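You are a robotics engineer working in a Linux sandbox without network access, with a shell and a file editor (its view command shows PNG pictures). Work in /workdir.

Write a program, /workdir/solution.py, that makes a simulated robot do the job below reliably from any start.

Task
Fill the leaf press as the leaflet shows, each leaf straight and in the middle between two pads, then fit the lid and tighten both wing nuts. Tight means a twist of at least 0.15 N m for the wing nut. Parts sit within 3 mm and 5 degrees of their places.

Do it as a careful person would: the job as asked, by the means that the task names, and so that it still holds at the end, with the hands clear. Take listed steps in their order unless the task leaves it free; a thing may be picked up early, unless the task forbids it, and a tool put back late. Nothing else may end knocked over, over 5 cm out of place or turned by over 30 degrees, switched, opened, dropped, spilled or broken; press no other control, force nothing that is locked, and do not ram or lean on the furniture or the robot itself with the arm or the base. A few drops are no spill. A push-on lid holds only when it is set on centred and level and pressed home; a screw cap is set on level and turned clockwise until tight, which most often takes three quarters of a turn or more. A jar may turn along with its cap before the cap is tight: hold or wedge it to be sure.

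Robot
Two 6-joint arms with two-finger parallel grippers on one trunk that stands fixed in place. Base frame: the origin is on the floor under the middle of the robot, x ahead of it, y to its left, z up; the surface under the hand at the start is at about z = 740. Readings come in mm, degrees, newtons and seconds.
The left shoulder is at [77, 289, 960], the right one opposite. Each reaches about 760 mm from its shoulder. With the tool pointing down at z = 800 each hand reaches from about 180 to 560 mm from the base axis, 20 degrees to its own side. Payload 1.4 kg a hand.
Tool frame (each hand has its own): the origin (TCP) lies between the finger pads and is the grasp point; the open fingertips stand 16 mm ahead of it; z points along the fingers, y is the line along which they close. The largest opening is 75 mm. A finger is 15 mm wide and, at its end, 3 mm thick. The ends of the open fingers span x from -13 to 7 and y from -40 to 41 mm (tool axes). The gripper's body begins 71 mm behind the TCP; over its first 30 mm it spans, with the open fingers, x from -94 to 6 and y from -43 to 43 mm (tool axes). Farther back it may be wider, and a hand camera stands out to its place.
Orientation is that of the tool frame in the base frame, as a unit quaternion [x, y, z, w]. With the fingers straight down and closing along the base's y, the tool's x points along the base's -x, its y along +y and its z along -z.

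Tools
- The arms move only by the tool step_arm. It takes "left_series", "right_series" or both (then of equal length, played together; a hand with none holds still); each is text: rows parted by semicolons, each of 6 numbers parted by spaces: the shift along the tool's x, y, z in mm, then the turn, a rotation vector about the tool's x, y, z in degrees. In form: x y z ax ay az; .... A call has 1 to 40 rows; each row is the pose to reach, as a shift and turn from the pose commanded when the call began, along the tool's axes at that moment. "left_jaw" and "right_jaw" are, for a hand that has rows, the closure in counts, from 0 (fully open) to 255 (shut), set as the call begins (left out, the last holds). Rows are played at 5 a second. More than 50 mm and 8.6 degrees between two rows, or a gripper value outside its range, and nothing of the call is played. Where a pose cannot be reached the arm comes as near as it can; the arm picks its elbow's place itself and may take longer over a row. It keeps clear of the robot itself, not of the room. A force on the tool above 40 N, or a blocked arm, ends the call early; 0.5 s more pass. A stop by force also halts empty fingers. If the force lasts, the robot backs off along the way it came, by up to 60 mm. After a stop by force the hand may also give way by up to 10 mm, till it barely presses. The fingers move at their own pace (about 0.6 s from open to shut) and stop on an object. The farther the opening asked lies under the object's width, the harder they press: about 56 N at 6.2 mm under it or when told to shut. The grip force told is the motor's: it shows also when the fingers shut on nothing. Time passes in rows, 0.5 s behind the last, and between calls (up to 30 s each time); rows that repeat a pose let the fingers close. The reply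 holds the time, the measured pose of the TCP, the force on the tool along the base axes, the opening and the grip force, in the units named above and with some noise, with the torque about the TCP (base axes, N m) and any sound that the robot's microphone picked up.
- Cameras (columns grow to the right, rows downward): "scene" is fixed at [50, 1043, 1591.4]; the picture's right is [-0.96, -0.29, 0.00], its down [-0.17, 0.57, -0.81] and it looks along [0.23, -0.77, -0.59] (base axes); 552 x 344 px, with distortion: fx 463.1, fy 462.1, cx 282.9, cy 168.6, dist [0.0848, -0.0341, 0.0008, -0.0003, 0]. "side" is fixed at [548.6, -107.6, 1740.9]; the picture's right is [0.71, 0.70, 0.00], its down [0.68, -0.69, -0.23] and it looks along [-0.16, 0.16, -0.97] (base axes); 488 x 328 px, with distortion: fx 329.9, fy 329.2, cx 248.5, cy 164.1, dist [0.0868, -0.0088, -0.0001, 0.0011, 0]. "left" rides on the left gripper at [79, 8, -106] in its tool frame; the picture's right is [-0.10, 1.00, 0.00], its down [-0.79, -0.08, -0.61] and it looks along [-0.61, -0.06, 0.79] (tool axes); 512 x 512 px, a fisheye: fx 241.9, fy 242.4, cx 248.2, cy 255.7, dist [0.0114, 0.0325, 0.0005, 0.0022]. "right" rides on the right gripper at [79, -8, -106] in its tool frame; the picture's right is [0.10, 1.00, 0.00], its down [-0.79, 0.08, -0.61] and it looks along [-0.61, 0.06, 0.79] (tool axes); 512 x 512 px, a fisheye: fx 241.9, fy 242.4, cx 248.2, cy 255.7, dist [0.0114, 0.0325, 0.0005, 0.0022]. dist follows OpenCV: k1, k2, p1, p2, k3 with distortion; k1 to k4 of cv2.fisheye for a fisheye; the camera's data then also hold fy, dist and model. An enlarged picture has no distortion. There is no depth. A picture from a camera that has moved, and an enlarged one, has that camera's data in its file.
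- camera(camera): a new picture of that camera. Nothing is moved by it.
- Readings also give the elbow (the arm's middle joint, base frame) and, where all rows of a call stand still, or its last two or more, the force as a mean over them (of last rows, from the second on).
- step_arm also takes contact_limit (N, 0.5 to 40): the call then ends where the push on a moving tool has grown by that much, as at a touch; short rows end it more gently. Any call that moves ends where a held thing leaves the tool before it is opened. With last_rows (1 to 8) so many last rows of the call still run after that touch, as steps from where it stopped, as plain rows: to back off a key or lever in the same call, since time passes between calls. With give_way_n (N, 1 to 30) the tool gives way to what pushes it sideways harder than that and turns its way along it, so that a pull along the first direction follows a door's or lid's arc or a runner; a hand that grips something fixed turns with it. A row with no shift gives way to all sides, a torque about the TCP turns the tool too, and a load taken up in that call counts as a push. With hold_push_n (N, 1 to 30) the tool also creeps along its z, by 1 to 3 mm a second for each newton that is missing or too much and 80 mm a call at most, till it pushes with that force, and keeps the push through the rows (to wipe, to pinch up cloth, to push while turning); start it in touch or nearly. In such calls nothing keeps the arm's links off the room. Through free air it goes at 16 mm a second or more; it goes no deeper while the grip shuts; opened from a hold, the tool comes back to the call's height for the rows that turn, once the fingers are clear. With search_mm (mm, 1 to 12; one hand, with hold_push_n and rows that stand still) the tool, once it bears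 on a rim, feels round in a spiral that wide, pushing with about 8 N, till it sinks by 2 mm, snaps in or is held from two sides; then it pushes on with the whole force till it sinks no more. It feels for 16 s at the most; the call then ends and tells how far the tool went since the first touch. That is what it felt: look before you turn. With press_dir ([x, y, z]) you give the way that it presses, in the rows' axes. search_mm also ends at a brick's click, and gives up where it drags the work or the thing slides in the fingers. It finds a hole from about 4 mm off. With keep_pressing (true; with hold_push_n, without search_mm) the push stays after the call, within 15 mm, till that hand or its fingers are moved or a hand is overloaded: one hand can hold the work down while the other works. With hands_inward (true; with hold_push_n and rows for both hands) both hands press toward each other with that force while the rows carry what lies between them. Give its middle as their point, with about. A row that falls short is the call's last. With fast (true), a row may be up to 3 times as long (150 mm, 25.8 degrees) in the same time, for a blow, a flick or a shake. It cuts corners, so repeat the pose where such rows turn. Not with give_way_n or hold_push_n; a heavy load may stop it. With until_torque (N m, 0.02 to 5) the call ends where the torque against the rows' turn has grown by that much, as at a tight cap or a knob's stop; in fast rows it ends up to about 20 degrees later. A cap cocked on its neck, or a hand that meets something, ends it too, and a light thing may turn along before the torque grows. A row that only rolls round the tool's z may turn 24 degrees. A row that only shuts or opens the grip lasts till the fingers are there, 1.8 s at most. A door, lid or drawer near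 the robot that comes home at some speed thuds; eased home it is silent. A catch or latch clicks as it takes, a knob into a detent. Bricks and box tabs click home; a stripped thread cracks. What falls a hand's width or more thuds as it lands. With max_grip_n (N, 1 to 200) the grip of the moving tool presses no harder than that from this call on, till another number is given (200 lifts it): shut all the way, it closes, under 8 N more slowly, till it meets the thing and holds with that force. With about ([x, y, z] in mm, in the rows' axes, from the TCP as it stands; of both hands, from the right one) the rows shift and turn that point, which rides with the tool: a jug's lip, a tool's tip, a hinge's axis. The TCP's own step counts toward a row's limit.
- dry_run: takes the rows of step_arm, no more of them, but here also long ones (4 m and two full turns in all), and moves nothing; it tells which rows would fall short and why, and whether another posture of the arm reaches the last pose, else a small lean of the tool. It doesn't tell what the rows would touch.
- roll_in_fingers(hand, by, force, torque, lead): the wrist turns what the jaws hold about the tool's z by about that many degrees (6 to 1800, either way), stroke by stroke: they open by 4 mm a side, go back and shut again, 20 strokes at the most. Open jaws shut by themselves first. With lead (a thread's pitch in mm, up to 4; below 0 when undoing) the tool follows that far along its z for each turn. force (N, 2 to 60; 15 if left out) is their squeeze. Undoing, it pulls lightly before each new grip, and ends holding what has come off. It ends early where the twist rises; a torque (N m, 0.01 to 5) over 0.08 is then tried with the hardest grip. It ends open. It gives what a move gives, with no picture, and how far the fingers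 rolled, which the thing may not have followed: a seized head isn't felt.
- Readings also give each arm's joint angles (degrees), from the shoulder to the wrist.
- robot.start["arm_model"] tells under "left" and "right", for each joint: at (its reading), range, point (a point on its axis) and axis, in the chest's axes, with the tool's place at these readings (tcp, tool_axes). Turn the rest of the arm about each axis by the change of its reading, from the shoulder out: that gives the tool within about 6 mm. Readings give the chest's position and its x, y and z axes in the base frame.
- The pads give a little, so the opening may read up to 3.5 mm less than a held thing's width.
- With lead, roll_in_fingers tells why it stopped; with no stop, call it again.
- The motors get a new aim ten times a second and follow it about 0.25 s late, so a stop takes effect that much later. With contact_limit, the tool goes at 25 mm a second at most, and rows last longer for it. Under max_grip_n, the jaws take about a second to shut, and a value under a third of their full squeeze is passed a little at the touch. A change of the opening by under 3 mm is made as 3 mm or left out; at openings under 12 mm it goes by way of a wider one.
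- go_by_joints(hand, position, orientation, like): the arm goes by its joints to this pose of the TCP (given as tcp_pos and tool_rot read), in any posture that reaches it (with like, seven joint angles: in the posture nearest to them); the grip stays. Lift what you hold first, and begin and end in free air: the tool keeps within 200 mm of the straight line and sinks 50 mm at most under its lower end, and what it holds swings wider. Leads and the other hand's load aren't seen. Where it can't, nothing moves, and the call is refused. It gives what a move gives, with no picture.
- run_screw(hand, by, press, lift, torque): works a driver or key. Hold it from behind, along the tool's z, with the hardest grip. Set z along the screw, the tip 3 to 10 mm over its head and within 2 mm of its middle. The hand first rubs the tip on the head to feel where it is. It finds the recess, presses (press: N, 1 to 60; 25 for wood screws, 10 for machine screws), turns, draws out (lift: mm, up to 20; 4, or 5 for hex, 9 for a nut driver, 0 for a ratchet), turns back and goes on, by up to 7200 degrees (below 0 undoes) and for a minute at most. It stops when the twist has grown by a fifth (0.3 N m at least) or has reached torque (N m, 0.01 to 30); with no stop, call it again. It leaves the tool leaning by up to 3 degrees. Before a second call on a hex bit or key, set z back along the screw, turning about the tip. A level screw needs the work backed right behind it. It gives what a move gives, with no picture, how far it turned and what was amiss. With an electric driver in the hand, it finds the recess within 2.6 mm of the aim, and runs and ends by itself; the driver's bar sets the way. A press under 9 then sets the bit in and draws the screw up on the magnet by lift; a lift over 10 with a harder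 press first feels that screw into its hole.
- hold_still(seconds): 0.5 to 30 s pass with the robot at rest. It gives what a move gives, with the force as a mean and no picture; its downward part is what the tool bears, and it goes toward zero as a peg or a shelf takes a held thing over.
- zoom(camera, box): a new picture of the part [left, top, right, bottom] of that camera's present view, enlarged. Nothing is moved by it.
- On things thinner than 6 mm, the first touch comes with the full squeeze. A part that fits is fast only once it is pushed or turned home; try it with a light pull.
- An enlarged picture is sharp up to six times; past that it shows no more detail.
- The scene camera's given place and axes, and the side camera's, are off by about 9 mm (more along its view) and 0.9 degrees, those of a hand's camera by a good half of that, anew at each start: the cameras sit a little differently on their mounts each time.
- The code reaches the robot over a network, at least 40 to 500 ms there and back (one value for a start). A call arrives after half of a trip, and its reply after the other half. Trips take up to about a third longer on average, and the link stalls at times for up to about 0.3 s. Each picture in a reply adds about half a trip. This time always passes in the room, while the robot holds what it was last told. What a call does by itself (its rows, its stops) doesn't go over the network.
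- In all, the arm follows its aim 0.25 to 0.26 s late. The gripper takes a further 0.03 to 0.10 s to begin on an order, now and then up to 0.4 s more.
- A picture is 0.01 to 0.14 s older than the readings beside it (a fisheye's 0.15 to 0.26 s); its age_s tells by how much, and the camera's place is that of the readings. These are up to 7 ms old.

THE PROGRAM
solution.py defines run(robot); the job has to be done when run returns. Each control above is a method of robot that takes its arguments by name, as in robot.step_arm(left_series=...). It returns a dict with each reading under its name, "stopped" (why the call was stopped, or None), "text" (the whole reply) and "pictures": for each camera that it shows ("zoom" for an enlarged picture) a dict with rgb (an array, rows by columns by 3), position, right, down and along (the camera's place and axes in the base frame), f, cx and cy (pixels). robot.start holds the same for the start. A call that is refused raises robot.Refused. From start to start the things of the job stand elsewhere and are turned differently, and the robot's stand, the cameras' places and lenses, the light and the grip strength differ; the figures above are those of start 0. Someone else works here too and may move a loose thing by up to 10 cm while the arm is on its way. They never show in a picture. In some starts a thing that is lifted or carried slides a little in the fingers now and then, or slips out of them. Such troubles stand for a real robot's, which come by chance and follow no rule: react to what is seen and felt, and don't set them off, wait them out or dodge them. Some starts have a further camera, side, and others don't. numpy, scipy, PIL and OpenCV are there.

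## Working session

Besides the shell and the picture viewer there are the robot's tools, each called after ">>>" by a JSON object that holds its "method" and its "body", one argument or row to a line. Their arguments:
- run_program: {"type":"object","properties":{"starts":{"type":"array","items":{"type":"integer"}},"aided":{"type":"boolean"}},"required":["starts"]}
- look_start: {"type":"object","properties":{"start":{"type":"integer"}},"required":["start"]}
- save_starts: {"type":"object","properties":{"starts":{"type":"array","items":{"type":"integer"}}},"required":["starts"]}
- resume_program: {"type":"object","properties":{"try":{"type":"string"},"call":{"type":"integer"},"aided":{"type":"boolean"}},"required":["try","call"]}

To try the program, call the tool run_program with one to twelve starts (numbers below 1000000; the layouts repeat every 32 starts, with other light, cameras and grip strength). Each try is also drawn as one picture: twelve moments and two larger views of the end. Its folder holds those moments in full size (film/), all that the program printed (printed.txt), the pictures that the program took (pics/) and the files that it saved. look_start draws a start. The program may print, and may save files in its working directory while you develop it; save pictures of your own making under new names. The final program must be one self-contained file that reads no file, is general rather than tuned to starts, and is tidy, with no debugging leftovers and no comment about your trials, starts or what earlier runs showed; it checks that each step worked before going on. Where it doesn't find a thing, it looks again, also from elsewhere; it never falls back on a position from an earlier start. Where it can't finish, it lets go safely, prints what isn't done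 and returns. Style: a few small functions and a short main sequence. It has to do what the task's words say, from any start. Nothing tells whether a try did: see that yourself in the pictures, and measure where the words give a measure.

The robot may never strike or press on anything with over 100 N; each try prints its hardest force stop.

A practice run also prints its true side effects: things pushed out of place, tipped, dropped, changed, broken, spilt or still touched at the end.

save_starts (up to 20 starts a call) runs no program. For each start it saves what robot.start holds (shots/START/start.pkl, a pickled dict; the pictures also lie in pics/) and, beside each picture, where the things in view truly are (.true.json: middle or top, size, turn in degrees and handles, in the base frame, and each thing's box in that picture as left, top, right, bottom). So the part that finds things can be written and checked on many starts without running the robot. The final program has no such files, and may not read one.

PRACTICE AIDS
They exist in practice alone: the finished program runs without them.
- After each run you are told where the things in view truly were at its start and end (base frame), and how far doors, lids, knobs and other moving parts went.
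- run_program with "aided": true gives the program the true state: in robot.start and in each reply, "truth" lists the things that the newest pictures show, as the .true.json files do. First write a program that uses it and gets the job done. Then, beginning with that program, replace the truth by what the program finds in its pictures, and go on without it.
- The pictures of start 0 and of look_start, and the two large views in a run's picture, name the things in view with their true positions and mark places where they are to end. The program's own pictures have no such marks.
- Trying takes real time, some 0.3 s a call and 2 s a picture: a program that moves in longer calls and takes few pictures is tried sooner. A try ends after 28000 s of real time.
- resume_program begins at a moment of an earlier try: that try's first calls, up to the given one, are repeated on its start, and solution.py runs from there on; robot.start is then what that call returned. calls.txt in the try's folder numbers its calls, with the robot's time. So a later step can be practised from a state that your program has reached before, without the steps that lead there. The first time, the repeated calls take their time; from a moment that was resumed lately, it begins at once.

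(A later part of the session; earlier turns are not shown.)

```bash
cd /workdir; cat src/e_cell.py
```

```text
# ---------------------------------------------------------------- the workplace

LOOKOUTS = [(390, 350), (570, 340), (390, 120), (570, 120), (390, -110), (570, -120), (400, -300)]
"""Places to look at; together their pictures cover what the hands can reach."""
CALIBRATION_VIEWS = [(0, 10), (-80, 0), (40, 25), (80, 0), (-40, 20), (0, 35)]
ROUGHLY = (20, 20, 12, 10, 8, 10)


class Cell:
    """Both arms and what is known of the table and the press."""

    def __init__(self, robot):
        self.arms = self.left, self.right = Arm(robot, "left"), Arm(robot, "right")
        self.calibration, self.chart = Calibration(self.arms), Chart()
        self.press, self.lid, self.layers, self.leaf_flip, self.nuts = None, None, [], 0, []
        self.parked, self.steadying = set(), None

    @property
    def filling(self):
        """How high the next layer will lie over the underside of the press."""
        return BOARD + sum(kind.thickness for kind in self.layers)

    @property
    def stack(self):
        """The height of the top layer that is as large as the press."""
        return self.filling - (LEAF if self.layers and self.layers[-1].is_leaf else 0)

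    def other(self, arm):
        return self.right if arm is self.left else self.left

    def park(self, arm):
        if arm not in self.parked:
            self.let_go(arm)
            arm.travel(hand_at(290, arm.sign * 400, 930, arm.sign * 15), OPEN)
            self.parked.add(arm)

    def use(self, arm):
        """Gives the table to one arm."""
        self.park(self.other(arm))
        self.let_go(arm)
        self.parked.discard(arm)
        return arm

    def let_go(self, arm):
        if arm is self.steadying:
            self.steadying = None
            arm.release()
            arm.slide(shift(z=12) @ arm.pose @ shift(z=-45))

    def by_distance(self, point):
        return sorted(self.arms, key=lambda arm: arm.distance(point))

    def nearest_arm(self, point):
        return self.by_distance(point)[0]

    def lookouts(self, side):
        """Wide pictures from one place after another, beginning on the given side."""
        for x, y in sorted(LOOKOUTS, key=lambda place: round(abs(place[1] - 110 - 230 * side) / 100)):
            arm = self.use(self.nearest_arm(np.array([x, y])))
            arm.face(np.array([x, y, TABLE]), 200)
            view = arm.look()
            if self.press is not None:
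                self.chart.update(view, self.press)
            yield arm, view

    def survey(self):
        self.chart = Chart()
        for _ in self.lookouts(side=1):
            pass

    # ------------------------------------------------------------ finding parts

    def sight(self, arm, kind, guess, margin=16):
        """Looks closely at a flat part. Returns its pose, or None if it is not there."""
        view = arm.look_closely(carry(guess, kind.shape.points), margin)
        if kind.is_leaf:
            ways = guess, guess @ shift(8) @ turn(z=180)
            fits = [best_fit(view, kind.shape, nearby(T, 5, 4), ROUGHLY) for T in ways]
            found = max(fits, key=lambda found: found.score - found.roughness)
        else:
            found = best_fit(view, kind.shape, nearby(guess, 8, 4, roll=15), ROUGHLY, reach=8)
        if found.score < 0.75 or self.is_other(kind, found.pose):
            return None
        if leaf_colour(view, kind.shape, found.pose) != kind.shape.material if kind.is_leaf else found.share("hole") < 0.3:
            return None
        return found.pose if tilt_of(found.pose) > 4.5 else flattened(found.pose)

    def locate(self, kind, hint=None):
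        """Finds a loose part of this kind, where it was last or else anywhere; of several it takes the nearest."""
        if hint is not None:
            arm = self.use(self.nearest_arm(hint[:3, 3]))
            arm.face(hint[:3, 3], 130)
            pose = self.sight(arm, kind, hint, margin=30)
            if pose is not None:
                return pose
        for height, bleached in ((REST - 4, False), (35, False), (REST - 4, True)):
            for arm, view in self.lookouts(kind.side):
                for guess in sorted(spot_flat(view, kind, height, bleached), key=lambda T: T[0, 3]):
                    if height > REST or kind.is_leaf or apart(guess, self.press) > 30:
                        pose = self.sight(arm, kind, guess)
                        if pose is not None:
                            return pose
        raise Trouble(f"no loose {kind.name} is to be seen")

    def is_other(self, kind, pose):
        """Whether what looks like a loose pad or lid at this pose is in fact the press, or the lid instead of a pad."""
        off = to_six(inv(self.press) @ pose)
        stacked = norm(off[:2]) < 15 and off[2] < self.stack - 1 and tilt_of(pose) < 5
        return not kind.is_leaf and (stacked or kind is BLOTTER and self.lid is not None and apart(pose, self.lid) < 25)

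    # ------------------------------------------------------------ the press

    def fit_stack(self, arm, margin=14):
        """A close picture of where the press is thought to be, and the fit of its outline."""
        shape = top_shape(self.stack)
        blockers = self.steadying.blockers() if self.steadying not in (None, arm) else []
        view = arm.look_closely(carry(self.press, np.vstack([shape.points, *bolts(BOARD)])), margin, blockers)
        found = best_fit(view, shape, nearby(self.press, 9, 4), (15, 15, 8, 3, 3, 8), reach=8, enough=0.88)
        if self.layers and (abs(found.pose[2, 3] - TABLE - FEET) > 12 or tilt_of(found.pose) > 6):
            found = Fit(self.press)
        return view, found

    def sight_press(self, arm, mark=None, margin=14):
        """Measures the press where it is thought to be. Returns the picture, or None if it is not there."""
        view, found = self.fit_stack(arm, margin)
        if found.score < 0.7:
            return None
        top, bare = found.pose, [x for x in ENDS if x not in self.nuts]
        if self.layers:
            found = fit_bolts(view, top, self.stack, bare) if bare else Fit(top)
        if max(found.share("post"), found.share("tip")) < 0.5 or self.layers and found.share("tip") < 0.5:
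            if self.layers != LAYERS:
                return None
            self.press = flattened(top, FULL * UP, TABLE + FEET + FULL)
            return view
        if mark is None:
            mark = self.calibration.new_mark(flattened(found.pose, height=TABLE + FEET))
        self.press = self.calibration.add(arm, mark, found)
        view.camera = arm.pose @ arm.mount
        return view

    def find_press(self):
        """Searches the table for the press."""
        top = BLOTTER if top_shape(self.stack).material == "pad" else LID
        known = self.press
        for bleached in (False, True):
            for arm, view in self.lookouts(BASE.side):
                for guess in spot_flat(view, top, FEET + self.stack - top.thickness, bleached):
                    self.press = flattened(guess, height=TABLE + FEET)
                    if known is not None and abs(wrap(yaw_of(guess) - yaw_of(known))) > 90:
                        self.press = self.press @ turn(z=180)
                    if self.sight_press(arm, margin=22) is not None:
                        return
                    self.press = known
        raise Trouble("the press is not to be seen")

    def check_press(self, arm):
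        """Measures the press afresh from above; searches for it if it has been moved."""
        for _ in range(3):
            self.use(arm).face(self.press[:3, 3] + self.stack * UP, 95)
            view = self.sight_press(arm)
            if view is not None:
                return view
            self.find_press()
        raise Trouble("the press cannot be measured")

    # ------------------------------------------------------------ calibration

    def align_camera(self, arm):
        """Finds out how the hand's camera really sits, from where it sees the fingers."""
        fits = []
        for x, y in ((400, 130), (420, 20), (400, 260), (480, 130)):
            self.use(arm).face(np.array([x, arm.sign * y, TABLE]), 150)
            fits.append(arm.find_fingers())
            if len(fits) > 1 and max(found.score for found in fits) > 0.93:
                break
        arm.mount = inv(max(fits, key=lambda found: found.score).pose) @ arm.mount

    def calibrate(self, views):
        """Learns both arms' errors from seeing the press in several postures."""
        mark = self.calibration.new_mark(flattened(self.press, height=TABLE + FEET))
        for arm in sorted(self.arms, key=lambda arm: arm in self.parked):
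            for yaw, tilt in CALIBRATION_VIEWS[:views]:
                self.use(arm).face(self.press[:3, 3], 115, yaw, tilt)
                if self.sight_press(arm, mark, margin=28) is None:
                    self.find_press()
                    mark = len(self.calibration.marks) - 1


def clears(hand, heights):
    """Whether the hand's body stays off everything on the table."""
    points = carry(hand, HULL)
    return (points[:, 2] > heights[cells_of(points)]).all()
```

>>> {"method": "run_program", "body": {
  "starts": [1,11,6,20]
}}

```text
start 1: the program ran to its end; ended at 690 s after 266 calls; force stops 0; side effects: none; picture: runs/024_start1/film.png
truly, at the start (base frame, mm): press base middle [381.0, 120.0, 769.0], turned 149.0 degrees; blotting pad middle [283.0, 421.0, 754.0], turned -94.0 degrees; red oak leaf middle [357.0, -75.0, 753.0], turned -91.0 degrees; blotting pad middle [368.0, 415.0, 754.0], turned -94.0 degrees; yellow beech leaf middle [442.0, -77.0, 753.0], turned -91.0 degrees; blotting pad middle [453.0, 409.0, 754.0], turned -94.0 degrees; green salal leaf middle [272.0, -73.0, 753.0], turned -91.0 degrees; blotting pad middle [538.0, 403.0, 754.0], turned -94.0 degrees; press lid middle [526.0, -78.0, 758.0], turned -91.0 degrees; wing nut middle [452.0, 228.0, 746.0], turned 162.0 degrees; wing nut middle [567.0, 253.0, 750.0], turned -86.0 degrees; leaf rest middle [399.0, -76.0, 746.0], turned -91.0 degrees; pad rest middle [410.0, 412.0, 746.0], turned -94.0 degrees; oak tray middle [375.0, 690.0, 751.0], turned -90.0 degrees; twin vase middle [557.0, 700.0, 789.0], turned -90.0 degrees; blue t-shirt middle [498.0, -469.0, 742.0], its own corners (two of the hem, then the upper outer ends) [[246.0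, -336.0, 742.0], [292.0, -666.0, 742.0], [647.0, -703.0, 743.0], [577.0, -203.0, 743.0]], the middle of its top edge [699.0, -441.0, 742.0], 100% lying open
truly, at the end (base frame, mm): press base middle [336.0, -72.0, 769.0], turned 13.0 degrees; blotting pad middle [283.0, 421.0, 754.0], turned -94.0 degrees; red oak leaf middle [368.0, -146.0, 753.0], turned -71.0 degrees; blotting pad middle [368.0, 415.0, 754.0], turned -94.0 degrees; yellow beech leaf middle [445.0, -106.0, 753.0], turned -74.0 degrees; blotting pad middle [453.0, 409.0, 754.0], turned -94.0 degrees; green salal leaf middle [284.0, -167.0, 753.0], turned -57.0 degrees; blotting pad middle [538.0, 403.0, 754.0], turned -94.0 degrees; press lid middle [527.0, -83.0, 758.0], turned -74.0 degrees; wing nut middle [401.0, -57.0, 806.0], turned -2.0 degrees; wing nut middle [272.0, -87.0, 805.0], turned 132.0 degrees; leaf rest middle [404.0, -118.0, 746.0], turned -74.0 degrees; pad rest middle [410.0, 412.0, 746.0], turned -94.0 degrees; oak tray middle [375.0, 690.0, 751.0], turned -90.0 degrees; twin vase middle [557.0, 700.0, 789.0], turned -90.0 degrees
p74] sight_press left (239.3 29.1 744.5 y76.3 t0.0) top(239.2 29.5 745.7 y76.4 t0.8) s0.85 post0.59
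[540 p75] sight_upright_nut left (224.4 -33.4 801.5 y60.5 t0.0) off [0.7 1.7 7. ] s1.00
[540 p75] check_nut in press [-64.2  -0.3  57. ]
[572 p75] spin left 7.0 turns
[572 p76] sight_press left (248.7 12.0 744.0 y83.5 t0.0) top(248.5 12.1 744.8 y83.6 t1.0) s0.84 post0.63
[572 p77] sight_upright_nut left (242.3 -50.8 802.8 y66.9 t0.0) off [1.  2.8 8.8] s0.98
[572 p77] check_nut in press [-63.1  -0.7  58.8]
[603 p77] spin left 7.0 turns
[603 p78] sight_press left (256.5 -6.2 744.3 y89.3 t0.0) top(256.3 -6.5 745.4 y89.4 t1.1) s0.80 post0.49
[603 p79] sight_upright_nut left (256.6 -69.2 803.4 y71.8 t0.0) off [0.9 3.  9.1] s0.98
[603 p79] check_nut in press [-63.   -0.9  59.1]
[636 p79] spin left 7.0 turns
[636 p80] sight_press left (267.6 -16.6 744.0 y96.2 t0.0) top(267.3 -16.8 744.8 y96.3 t1.3) s0.81 post0.54
[636 p81] sight_upright_nut left (275.4 -79.7 801.9 y78.1 t0.0) off [0.7 2.5 7.8] s0.43
[636 p81] check_nut in press [-63.6  -0.9  57.8]
[636 p81] persist == DONE add_nut  call 249 cpu 29
[647 p82] sight_upright_nut right (273.1 -82.0 795.4 y77.7 t0.0) off [-1.6  0.2  3.4] s0.97
[650 p83] sight_upright_nut right (272.9 -82.3 796.1 y78.3 t0.0) off [-0.2 -0.4  0.7] s0.97
[666 p83] turn_about right -127 yaw-48 F[ 0.9  0.6 -1.2] M[-0.06  0.05 -0.03] w13.9
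[667 p83] stroke right (268.9 -82.2 795.9 y-47.8 t0.0)
[671 p84] sight_upright_nut right (269.4 -82.3 794.5 y132.4 t0.0) off [ 0.5 -0.1 -1.4] s1.00
[686 p84] turn_about right -180 yaw-48 F[-0.7  0.1  0.2] M[0.03 0.07 0.01] w13.9
[688 p84] stroke right (266.5 -82.4 793.0 y-47.7 t0.0)
t: 687.8
left_tcp_pos: [306.4, 396.9, 931.6]
left_tool_rot: [-0.084, 0.996, -0.009, 0.028]
left_ft_force: [0.2, 0.1, -0.1]
left_mean force: [0.33, -0.01, -0.29]
left_moment: [0.0, 0.01, -0.02]
left_gripper_width: 75.0
left_finger_force: 0.0
left_joint angles: [-20.9, 6.2, 0.0, 108.6, 62.4, 88.1, -11.1]
left_elbow: [105.1, 316.9, 1222.1]
right_tcp_pos: [276.3, -89.2, 812.8]
right_tool_rot: [0.408, 0.912, -0.018, 0.017]
right_ft_force: [-0.3, 0.6, -0.1]
right_mean force: [-0.45, -0.17, -0.5]
right_moment: [-0.01, 0.01, 0.04]
right_gripper_width: 53.8
right_finger_force: 0.0
right_joint angles: [37.4, 19.4, 0.0, 122.1, 39.5, 92.6, 85.6]
right_elbow: [145.0, -234.8, 1209.2]
right joints allow a turn about the tool's z of: [30.0, -210.0]
chest position: [-0.0, 0.1, 960.1]
chest axes: [[1.0, 0.0, 0.0], [0.0, 1.0, 0.0], [0.0, 0.0, 1.0]]

start 11: the program ran to its end; ended at 688 s after 324 calls; force stops 0; side effects: none; picture: runs/024_start11/film.png
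truly, at the start (base frame, mm): press base middle [368.0, 188.0, 769.0], turned 175.0 degrees; blotting pad middle [275.0, 368.0, 754.0], turned -94.0 degrees; red oak leaf middle [359.0, -102.0, 753.0], turned -84.0 degrees; blotting pad middle [360.0, 361.0, 754.0], turned -94.0 degrees; yellow beech leaf middle [444.0, -93.0, 753.0], turned -84.0 degrees; blotting pad middle [445.0, 355.0, 754.0], turned -94.0 degrees; green salal leaf middle [275.0, -110.0, 753.0], turned -84.0 degrees; blotting pad middle [530.0, 349.0, 754.0], turned -94.0 degrees; press lid middle [528.0, -84.0, 758.0], turned -84.0 degrees; wing nut middle [532.0, 200.0, 746.0], turned -105.0 degrees; wing nut middle [501.0, 78.0, 746.0], turned 77.0 degrees; leaf rest middle [401.0, -97.0, 746.0], turned -84.0 degrees; pad rest middle [403.0, 358.0, 746.0], turned -94.0 degrees; oak tray middle [375.0, 640.0, 751.0], turned -90.0 degrees; twin vase middle [557.0, 650.0, 789.0], turned -90.0 degrees
truly, at the end (base frame, mm): press base middle [290.0, -13.0, 769.0], turned 87.0 degrees; blotting pad middle [275.0, 368.0, 754.0], turned -94.0 degrees; red oak leaf middle [363.0, -117.0, 753.0], turned -82.0 degrees; blotting pad middle [360.0, 361.0, 754.0], turned -94.0 degrees; yellow beech leaf middle [445.0, -101.0, 753.0], turned -80.0 degrees; blotting pad middle [445.0, 355.0, 754.0], turned -94.0 degrees; green salal leaf middle [273.0, -135.0, 753.0], turned -68.0 degrees; blotting pad middle [530.0, 349.0, 754.0], turned -94.0 degrees; press lid middle [528.0, -86.0, 758.0], turned -80.0 degrees; wing nut middle [286.0, -78.0, 806.0], turned 22.0 degrees; wing nut middle [294.0, 53.0, 806.0], turned 37.0 degrees; pad rest middle [403.0, 358.0, 746.0], turned -94.0 degrees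; leaf rest middle [403.0, -109.0, 746.0], turned -80.0 degrees; oak tray middle [375.0, 640.0, 751.0], turned -90.0 degrees; blue t-shirt middle [498.0, -519.0, 742.0], its own corners (two of the hem, then the upper outer ends) [[246.0, -386.0, 742.0], [292.0, -716.0, 742.0], [647.0, -753.0, 743.0], [577.0, -253.0, 743.0]], the middle of its top edge [699.0, -491.0, 742.0], 100% lying open; twin vase middle [557.0, 650.0, 789.0], turned -90.0 degrees
0.02 -0.43 -0.09  0.06 -0.1 ] w14.0 s0.99 r0.12 post0.00 hole0.00
[527 p83] turn_about left -184 yaw-146 F[0.1 0.6 1.9] M[-0.09 -0.02 -0.03] w14.0
[530 p84] sight_press left (292.1 20.6 743.7 y98.1 t0.0) top(292.3 21.3 745.0 y98.1 t0.4) s0.82 post0.63
[530 p85] sight_upright_nut left (302.5 -43.7 800.2 y34.5 t0.0) off [1.  1.  6.5] s1.00
[530 p85] check_nut in press [-65.1  -1.2  56.5]
[560 p85] spin left 7.0 turns
[560 p86] sight_press left MISSED top(294.2 11.2 744.4 y95.4 t1.5) s0.54 post0.18
[565 p87] sight_press left MISSED top(296.0 12.4 742.5 y94.3 t4.4) s0.50 post0.45
[568 p89] sight_press left (298.8 0.5 742.2 y94.8 t0.0) top(298.5 0.7 742.4 y94.8 t0.3) s0.84 post0.53
[573 p90] sight_press left (295.8 -0.1 742.4 y95.0 t0.0) top(295.9 -0.3 742.4 y94.9 t0.8) s0.76 post0.59
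[573 p91] sight_upright_nut left (301.0 -63.0 800.6 y31.8 t0.0) off [-0.5  2.9  8.2] s0.59
[573 p91] check_nut in press [-63.1   0.3  58.2]
[606 p91] spin left 7.0 turns
[606 p92] sight_press left (287.4 -19.9 742.3 y85.9 t0.0) top(287.5 -20.2 742.4 y85.8 t0.7) s0.87 post0.46
[606 p93] TROUBLE in sight_upright_nut : a wing nut is not on its bolt
Trying again, because a wing nut is not on its bolt.
[614 p95] sight_nut left [321.58 326.3 ] -> None
[614 p96] sight_nut left [327.31 379.15] -> None
[614 p97] sight_nut left [491. -41.] -> None
[614 p98] sight_nut left [524.11 -23.27] -> None
[614 p99] sight_nut left [523.46 -69.23] -> None
[623 p101] sight_nut left [495.17 358.11] -> None
[627 p103] sight_nut left [ 500.64 -136.68] -> None
[631 p105] sight_nut left [519.64 -25.73] -> None
[638 p107] sight_nut right [719.17 171.47] -> None
[642 p109] sight_nut right [733.66 245.69] -> None
[646 p111] sight_nut right [484.36 333.48] -> None
[654 p114] sight_nut left [789.67 450.92] -> None
[659 p116] sight_nut left [319.48 326.71] -> None
[659 p117] sight_nut left [329.9  379.81] -> None
[659 p118] sight_nut left [491.59 -44.53] -> None
[659 p119] sight_nut left [522.65 -24.06] -> None
[666 p121] sight_nut left [497. 359.] -> None
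[666 p122] sight_nut left [668.07 449.2 ] -> None
[666 p123] sight_nut left [746.   196.92] -> None
[677 p125] sight_nut right [488.87 -41.83] -> None
[677 p126] sight_nut right [ 508.17 -157.17] -> None
[677 p127] sight_nut right [719.84 169.14] -> None
[686 p130] sight_nut right [486.67 333.19] -> None
[686 p131] sight_nut right [ 503.   -146.46] -> None
[686 p131] TROUBLE in fetch_nut : no loose wing nut is to be seen
Not done no loose wing nut is to be seen

start 6: the program ran to its end; ended at 571 s after 262 calls; force stops 0; side effects: none; picture: runs/024_start6/film.png
truly, at the start (base frame, mm): press base middle [400.0, 161.0, 769.0], turned -55.0 degrees; blotting pad middle [330.0, 339.0, 754.0], turned -87.0 degrees; red oak leaf middle [419.0, -72.0, 753.0], turned -92.0 degrees; blotting pad middle [414.0, 344.0, 754.0], turned -87.0 degrees; yellow beech leaf middle [504.0, -75.0, 753.0], turned -92.0 degrees; blotting pad middle [499.0, 349.0, 754.0], turned -87.0 degrees; green salal leaf middle [334.0, -69.0, 753.0], turned -92.0 degrees; blotting pad middle [584.0, 354.0, 754.0], turned -87.0 degrees; press lid middle [599.0, -36.0, 757.0], turned 80.0 degrees; wing nut middle [536.0, 138.0, 746.0], turned 84.0 degrees; wing nut middle [597.0, 88.0, 750.0], turned -82.0 degrees; pad rest middle [457.0, 347.0, 746.0], turned -87.0 degrees; leaf rest middle [461.0, -73.0, 746.0], turned -92.0 degrees
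truly, at the end (base frame, mm): press base middle [313.0, -20.0, 769.0], turned -86.0 degrees; blotting pad middle [330.0, 339.0, 754.0], turned -87.0 degrees; red oak leaf middle [428.0, -116.0, 753.0], turned -79.0 degrees; blotting pad middle [414.0, 344.0, 754.0], turned -87.0 degrees; yellow beech leaf middle [511.0, -99.0, 753.0], turned -79.0 degrees; blotting pad middle [499.0, 349.0, 754.0], turned -87.0 degrees; green salal leaf middle [348.0, -150.0, 753.0], turned -77.0 degrees; blotting pad middle [584.0, 354.0, 754.0], turned -87.0 degrees; press lid middle [597.0, -35.0, 756.0], turned 85.0 degrees; wing nut middle [308.0, 46.0, 806.0], turned 64.0 degrees; wing nut middle [597.0, 88.0, 750.0], turned -82.0 degrees; leaf press leaflet middle [784.0, 72.0, 873.0], turned -85.0 degrees; leaf rest middle [469.0, -107.0, 746.0], turned -79.0 degrees; pad rest middle [457.0, 347.0, 746.0], turned -87.0 degrees; blue t-shirt middle [548.0, -519.0, 742.0], its own corners (two of the hem, then the upper outer ends) [[296.0, -386.0, 742.0], [342.0, -716.0, 742.0], [697.0, -753.0, 743.0], [627.0, -253.0, 743.0]], the middle of its top edge [749.0, -491.0, 742.0], 100% lying open
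4 t0.8)
[473 p80] plan_restaging left (np.float64(277.36965992904175), 35) put (450.0 120.0 757.4 y155.2 t145.0)
[482 p81] sight_nut left [589.43  83.21] -> None
[482 p81] grip_nut left rel-180 tilt35 MOVED
[487 p82] sight_nut left [589.43  83.21] -> (591.7 80.4 742.1 y98.2 t1.7)
[487 p82] plan_restaging left (np.float64(278.2229131756376), 35) put (450.0 120.0 757.4 y155.2 t145.0)
[492 p83] sight_nut left [591.84  80.14] -> None
[492 p83] grip_nut left rel-180 tilt35 MOVED
[498 p84] sight_nut left [591.84  80.14] -> (589.9 82.8 742.0 y98.3 t1.1)
[498 p84] plan_restaging left (np.float64(278.3076377843066), 35) put (450.0 120.0 757.4 y155.2 t145.0)
[504 p85] sight_nut left [589.86  82.57] -> None
[504 p85] grip_nut left rel-180 tilt35 MOVED
[509 p86] sight_nut left [589.86  82.57] -> (590.5 81.4 741.7 y98.0 t0.8)
[509 p86] plan_restaging left (np.float64(277.97957138688685), 35) put (450.0 120.0 757.4 y155.2 t145.0)
[514 p87] sight_nut left [590.44  81.22] -> None
[514 p87] grip_nut left rel-180 tilt35 MOVED
[520 p88] sight_nut left [590.44  81.22] -> (589.3 82.1 742.7 y98.4 t1.4)
[520 p88] plan_restaging left (np.float64(278.38750134362925), 35) put (450.0 120.0 757.4 y155.2 t145.0)
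[526 p89] sight_nut left [589.32  81.86] -> None
[526 p89] grip_nut left rel-180 tilt35 MOVED
[531 p90] sight_nut left [589.32  81.86] -> (591.9 80.6 742.2 y98.2 t1.7)
[531 p90] plan_restaging left (np.float64(278.181203686684), 35) put (450.0 120.0 757.4 y155.2 t145.0)
[536 p91] sight_nut left [592.04  80.38] -> None
[536 p91] grip_nut left rel-180 tilt35 MOVED
[541 p92] sight_nut left [592.04  80.38] -> (589.6 81.3 742.9 y98.3 t1.3)
[541 p92] plan_restaging left (np.float64(278.33706557500057), 35) put (450.0 120.0 757.4 y155.2 t145.0)
[547 p93] sight_nut left [589.53  81.12] -> None
[547 p93] grip_nut left rel-180 tilt35 MOVED
[553 p94] sight_nut left [589.53  81.12] -> (589.6 81.3 743.6 y98.4 t1.3)
[553 p94] plan_restaging left (np.float64(278.44535683988846), 35) put (450.0 120.0 757.4 y155.2 t145.0)
[559 p95] sight_nut left [589.53  81.08] -> None
[559 p95] grip_nut left rel-180 tilt35 MOVED
[564 p96] sight_nut left [589.53  81.08] -> (589.3 81.5 742.5 y98.4 t1.5)
[564 p96] plan_restaging left (np.float64(278.4178480825002), 35) put (450.0 120.0 757.4 y155.2 t145.0)
[570 p97] sight_nut left [589.26  81.29] -> None
[570 p97] grip_nut left rel-180 tilt35 MOVED
[570 p97] TROUBLE in fetch_nut : no wing nut can be taken by its hub
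Not done no wing nut can be taken by its hub

start 20: the program ran to its end; ended at 626 s after 283 calls; force stops 0; side effects: none; picture: runs/024_start20/film.png
truly, at the start (base frame, mm): press base middle [344.0, 140.0, 769.0], turned -168.0 degrees; blotting pad middle [273.0, 357.0, 754.0], turned -83.0 degrees; red oak leaf middle [371.0, -61.0, 753.0], turned -93.0 degrees; blotting pad middle [358.0, 367.0, 754.0], turned -83.0 degrees; yellow beech leaf middle [456.0, -66.0, 753.0], turned -93.0 degrees; blotting pad middle [442.0, 376.0, 754.0], turned -83.0 degrees; green salal leaf middle [286.0, -56.0, 753.0], turned -93.0 degrees; blotting pad middle [527.0, 386.0, 754.0], turned -83.0 degrees; press lid middle [541.0, -72.0, 758.0], turned -93.0 degrees; wing nut middle [553.0, 245.0, 746.0], turned -114.0 degrees; wing nut middle [545.0, 156.0, 746.0], turned -4.0 degrees; leaf rest middle [413.0, -64.0, 746.0], turned -93.0 degrees; pad rest middle [400.0, 371.0, 746.0], turned -83.0 degrees
truly, at the end (base frame, mm): press base middle [392.0, 53.0, 769.0], turned -90.0 degrees; blotting pad middle [273.0, 357.0, 754.0], turned -83.0 degrees; red oak leaf middle [372.0, -99.0, 753.0], turned -82.0 degrees; blotting pad middle [358.0, 367.0, 754.0], turned -83.0 degrees; yellow beech leaf middle [456.0, -87.0, 753.0], turned -82.0 degrees; blotting pad middle [442.0, 376.0, 754.0], turned -83.0 degrees; green salal leaf middle [290.0, -130.0, 753.0], turned -69.0 degrees; blotting pad middle [527.0, 386.0, 754.0], turned -83.0 degrees; press lid middle [540.0, -75.0, 758.0], turned -82.0 degrees; wing nut middle [391.0, 119.0, 806.0], turned 90.0 degrees; wing nut middle [537.0, 150.0, 750.0], turned 16.0 degrees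; leaf press leaflet middle [745.0, 140.0, 873.0], turned -85.0 degrees; pad rest middle [400.0, 371.0, 746.0], turned -83.0 degrees; blue t-shirt middle [498.0, -469.0, 742.0], its own corners (two of the hem, then the upper outer ends) [[246.0, -336.0, 742.0], [292.0, -666.0, 742.0], [647.0, -703.0, 743.0], [577.0, -203.0, 743.0]], the middle of its top edge [699.0, -441.0, 742.0], 100% lying open; leaf rest middle [414.0, -93.0, 746.0], turned -82.0 degrees
d_nut  call 196 cpu 30
[477 p83] sight_press left (250.8 0.4 742.7 y77.2 t0.0) top(250.8 0.3 743.1 y77.2 t0.5) s0.82 post0.77
[477 p83] plan_move press base (250.8 0.4 742.7 y77.2 t0.0) right at0 tilt0 -> (280.0 30.0 742.0 y90.0 t0.0)
[489 p84] sight_press right (249.9 0.3 741.9 y77.1 t0.0) top(249.8 0.2 741.7 y77.1 t0.0) s0.92 post0.87
[498 p84] pick press base w55.6
[503 p84] note right STOP stopped in row 5 (right hand): the held thing left the tool; the commanded pose is now the measured one
[503 p84] TROUBLE in place_press : the right arm was stopped on its way: stopped in row 5 (right hand): the held thing left the tool; the commanded pose is now the measured one
Trying again, because the right arm was stopped on its way: stopped in row 5 (right hand): the held thing left the tool; the commanded pose is now the measured one.
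[546 p92] sight_press left MISSED top(254.2 -11.7 746.6 y85.5 t3.7) s0.11 post0.27
[550 p94] sight_press left (291.8 34.8 742.1 y95.9 t0.0) top(291.2 35.1 742.2 y95.8 t0.4) s0.86 post0.60
[554 p95] sight_press left (292.0 33.3 741.8 y96.1 t0.0) top(292.2 33.1 741.4 y95.9 t0.9) s0.73 post0.73
[554 p95] plan_move press base (292.0 33.3 741.8 y96.1 t0.0) right at0 tilt0 -> (390.0 50.0 742.0 y90.0 t0.0)
[566 p96] sight_press right (291.3 33.4 742.0 y96.3 t0.0) top(291.3 33.4 741.9 y96.3 t0.1) s0.96 post0.90
[575 p96] pick press base w55.6
[586 p97] sight_press right (393.0 49.4 741.9 y89.8 t0.0) top(393.0 49.4 741.8 y89.8 t0.1) s0.95 post0.92
[594 p99] sight_nut left [ 264.82 -144.18] -> None
[594 p100] sight_nut left [ 324.54 -130.45] -> None
[594 p101] sight_nut left [324.33 329.33] -> None
[594 p102] sight_nut left [ 414.51 -117.12] -> None
[602 p104] sight_nut left [498.2  345.18] -> None
[602 p105] sight_nut left [545.2  152.44] -> (547.2 160.9 750.2 y-5.0 t116.0)
[602 p105] plan_restaging left (np.float64(84.97058455237668), 0) put (470.0 170.0 755.1 y162.4 t180.0)
[610 p106] sight_nut left [546.45 151.9 ] -> (546.4 158.7 750.0 y-5.3 t116.9)
[624 p106] grip_nut left rel90 tilt0 w37.4
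[626 p106] note left STOP stopped in row 3 (left hand): the held thing left the tool; the commanded pose is now the measured one
[626 p106] TROUBLE in fetch_nut : the left arm was stopped on its way: stopped in row 3 (left hand): the held thing left the tool; the commanded pose is now the measured one
Not done the left arm was stopped on its way: stopped in row 3 (left hand): the held thing left the tool; the commanded pose is now the measured one
```

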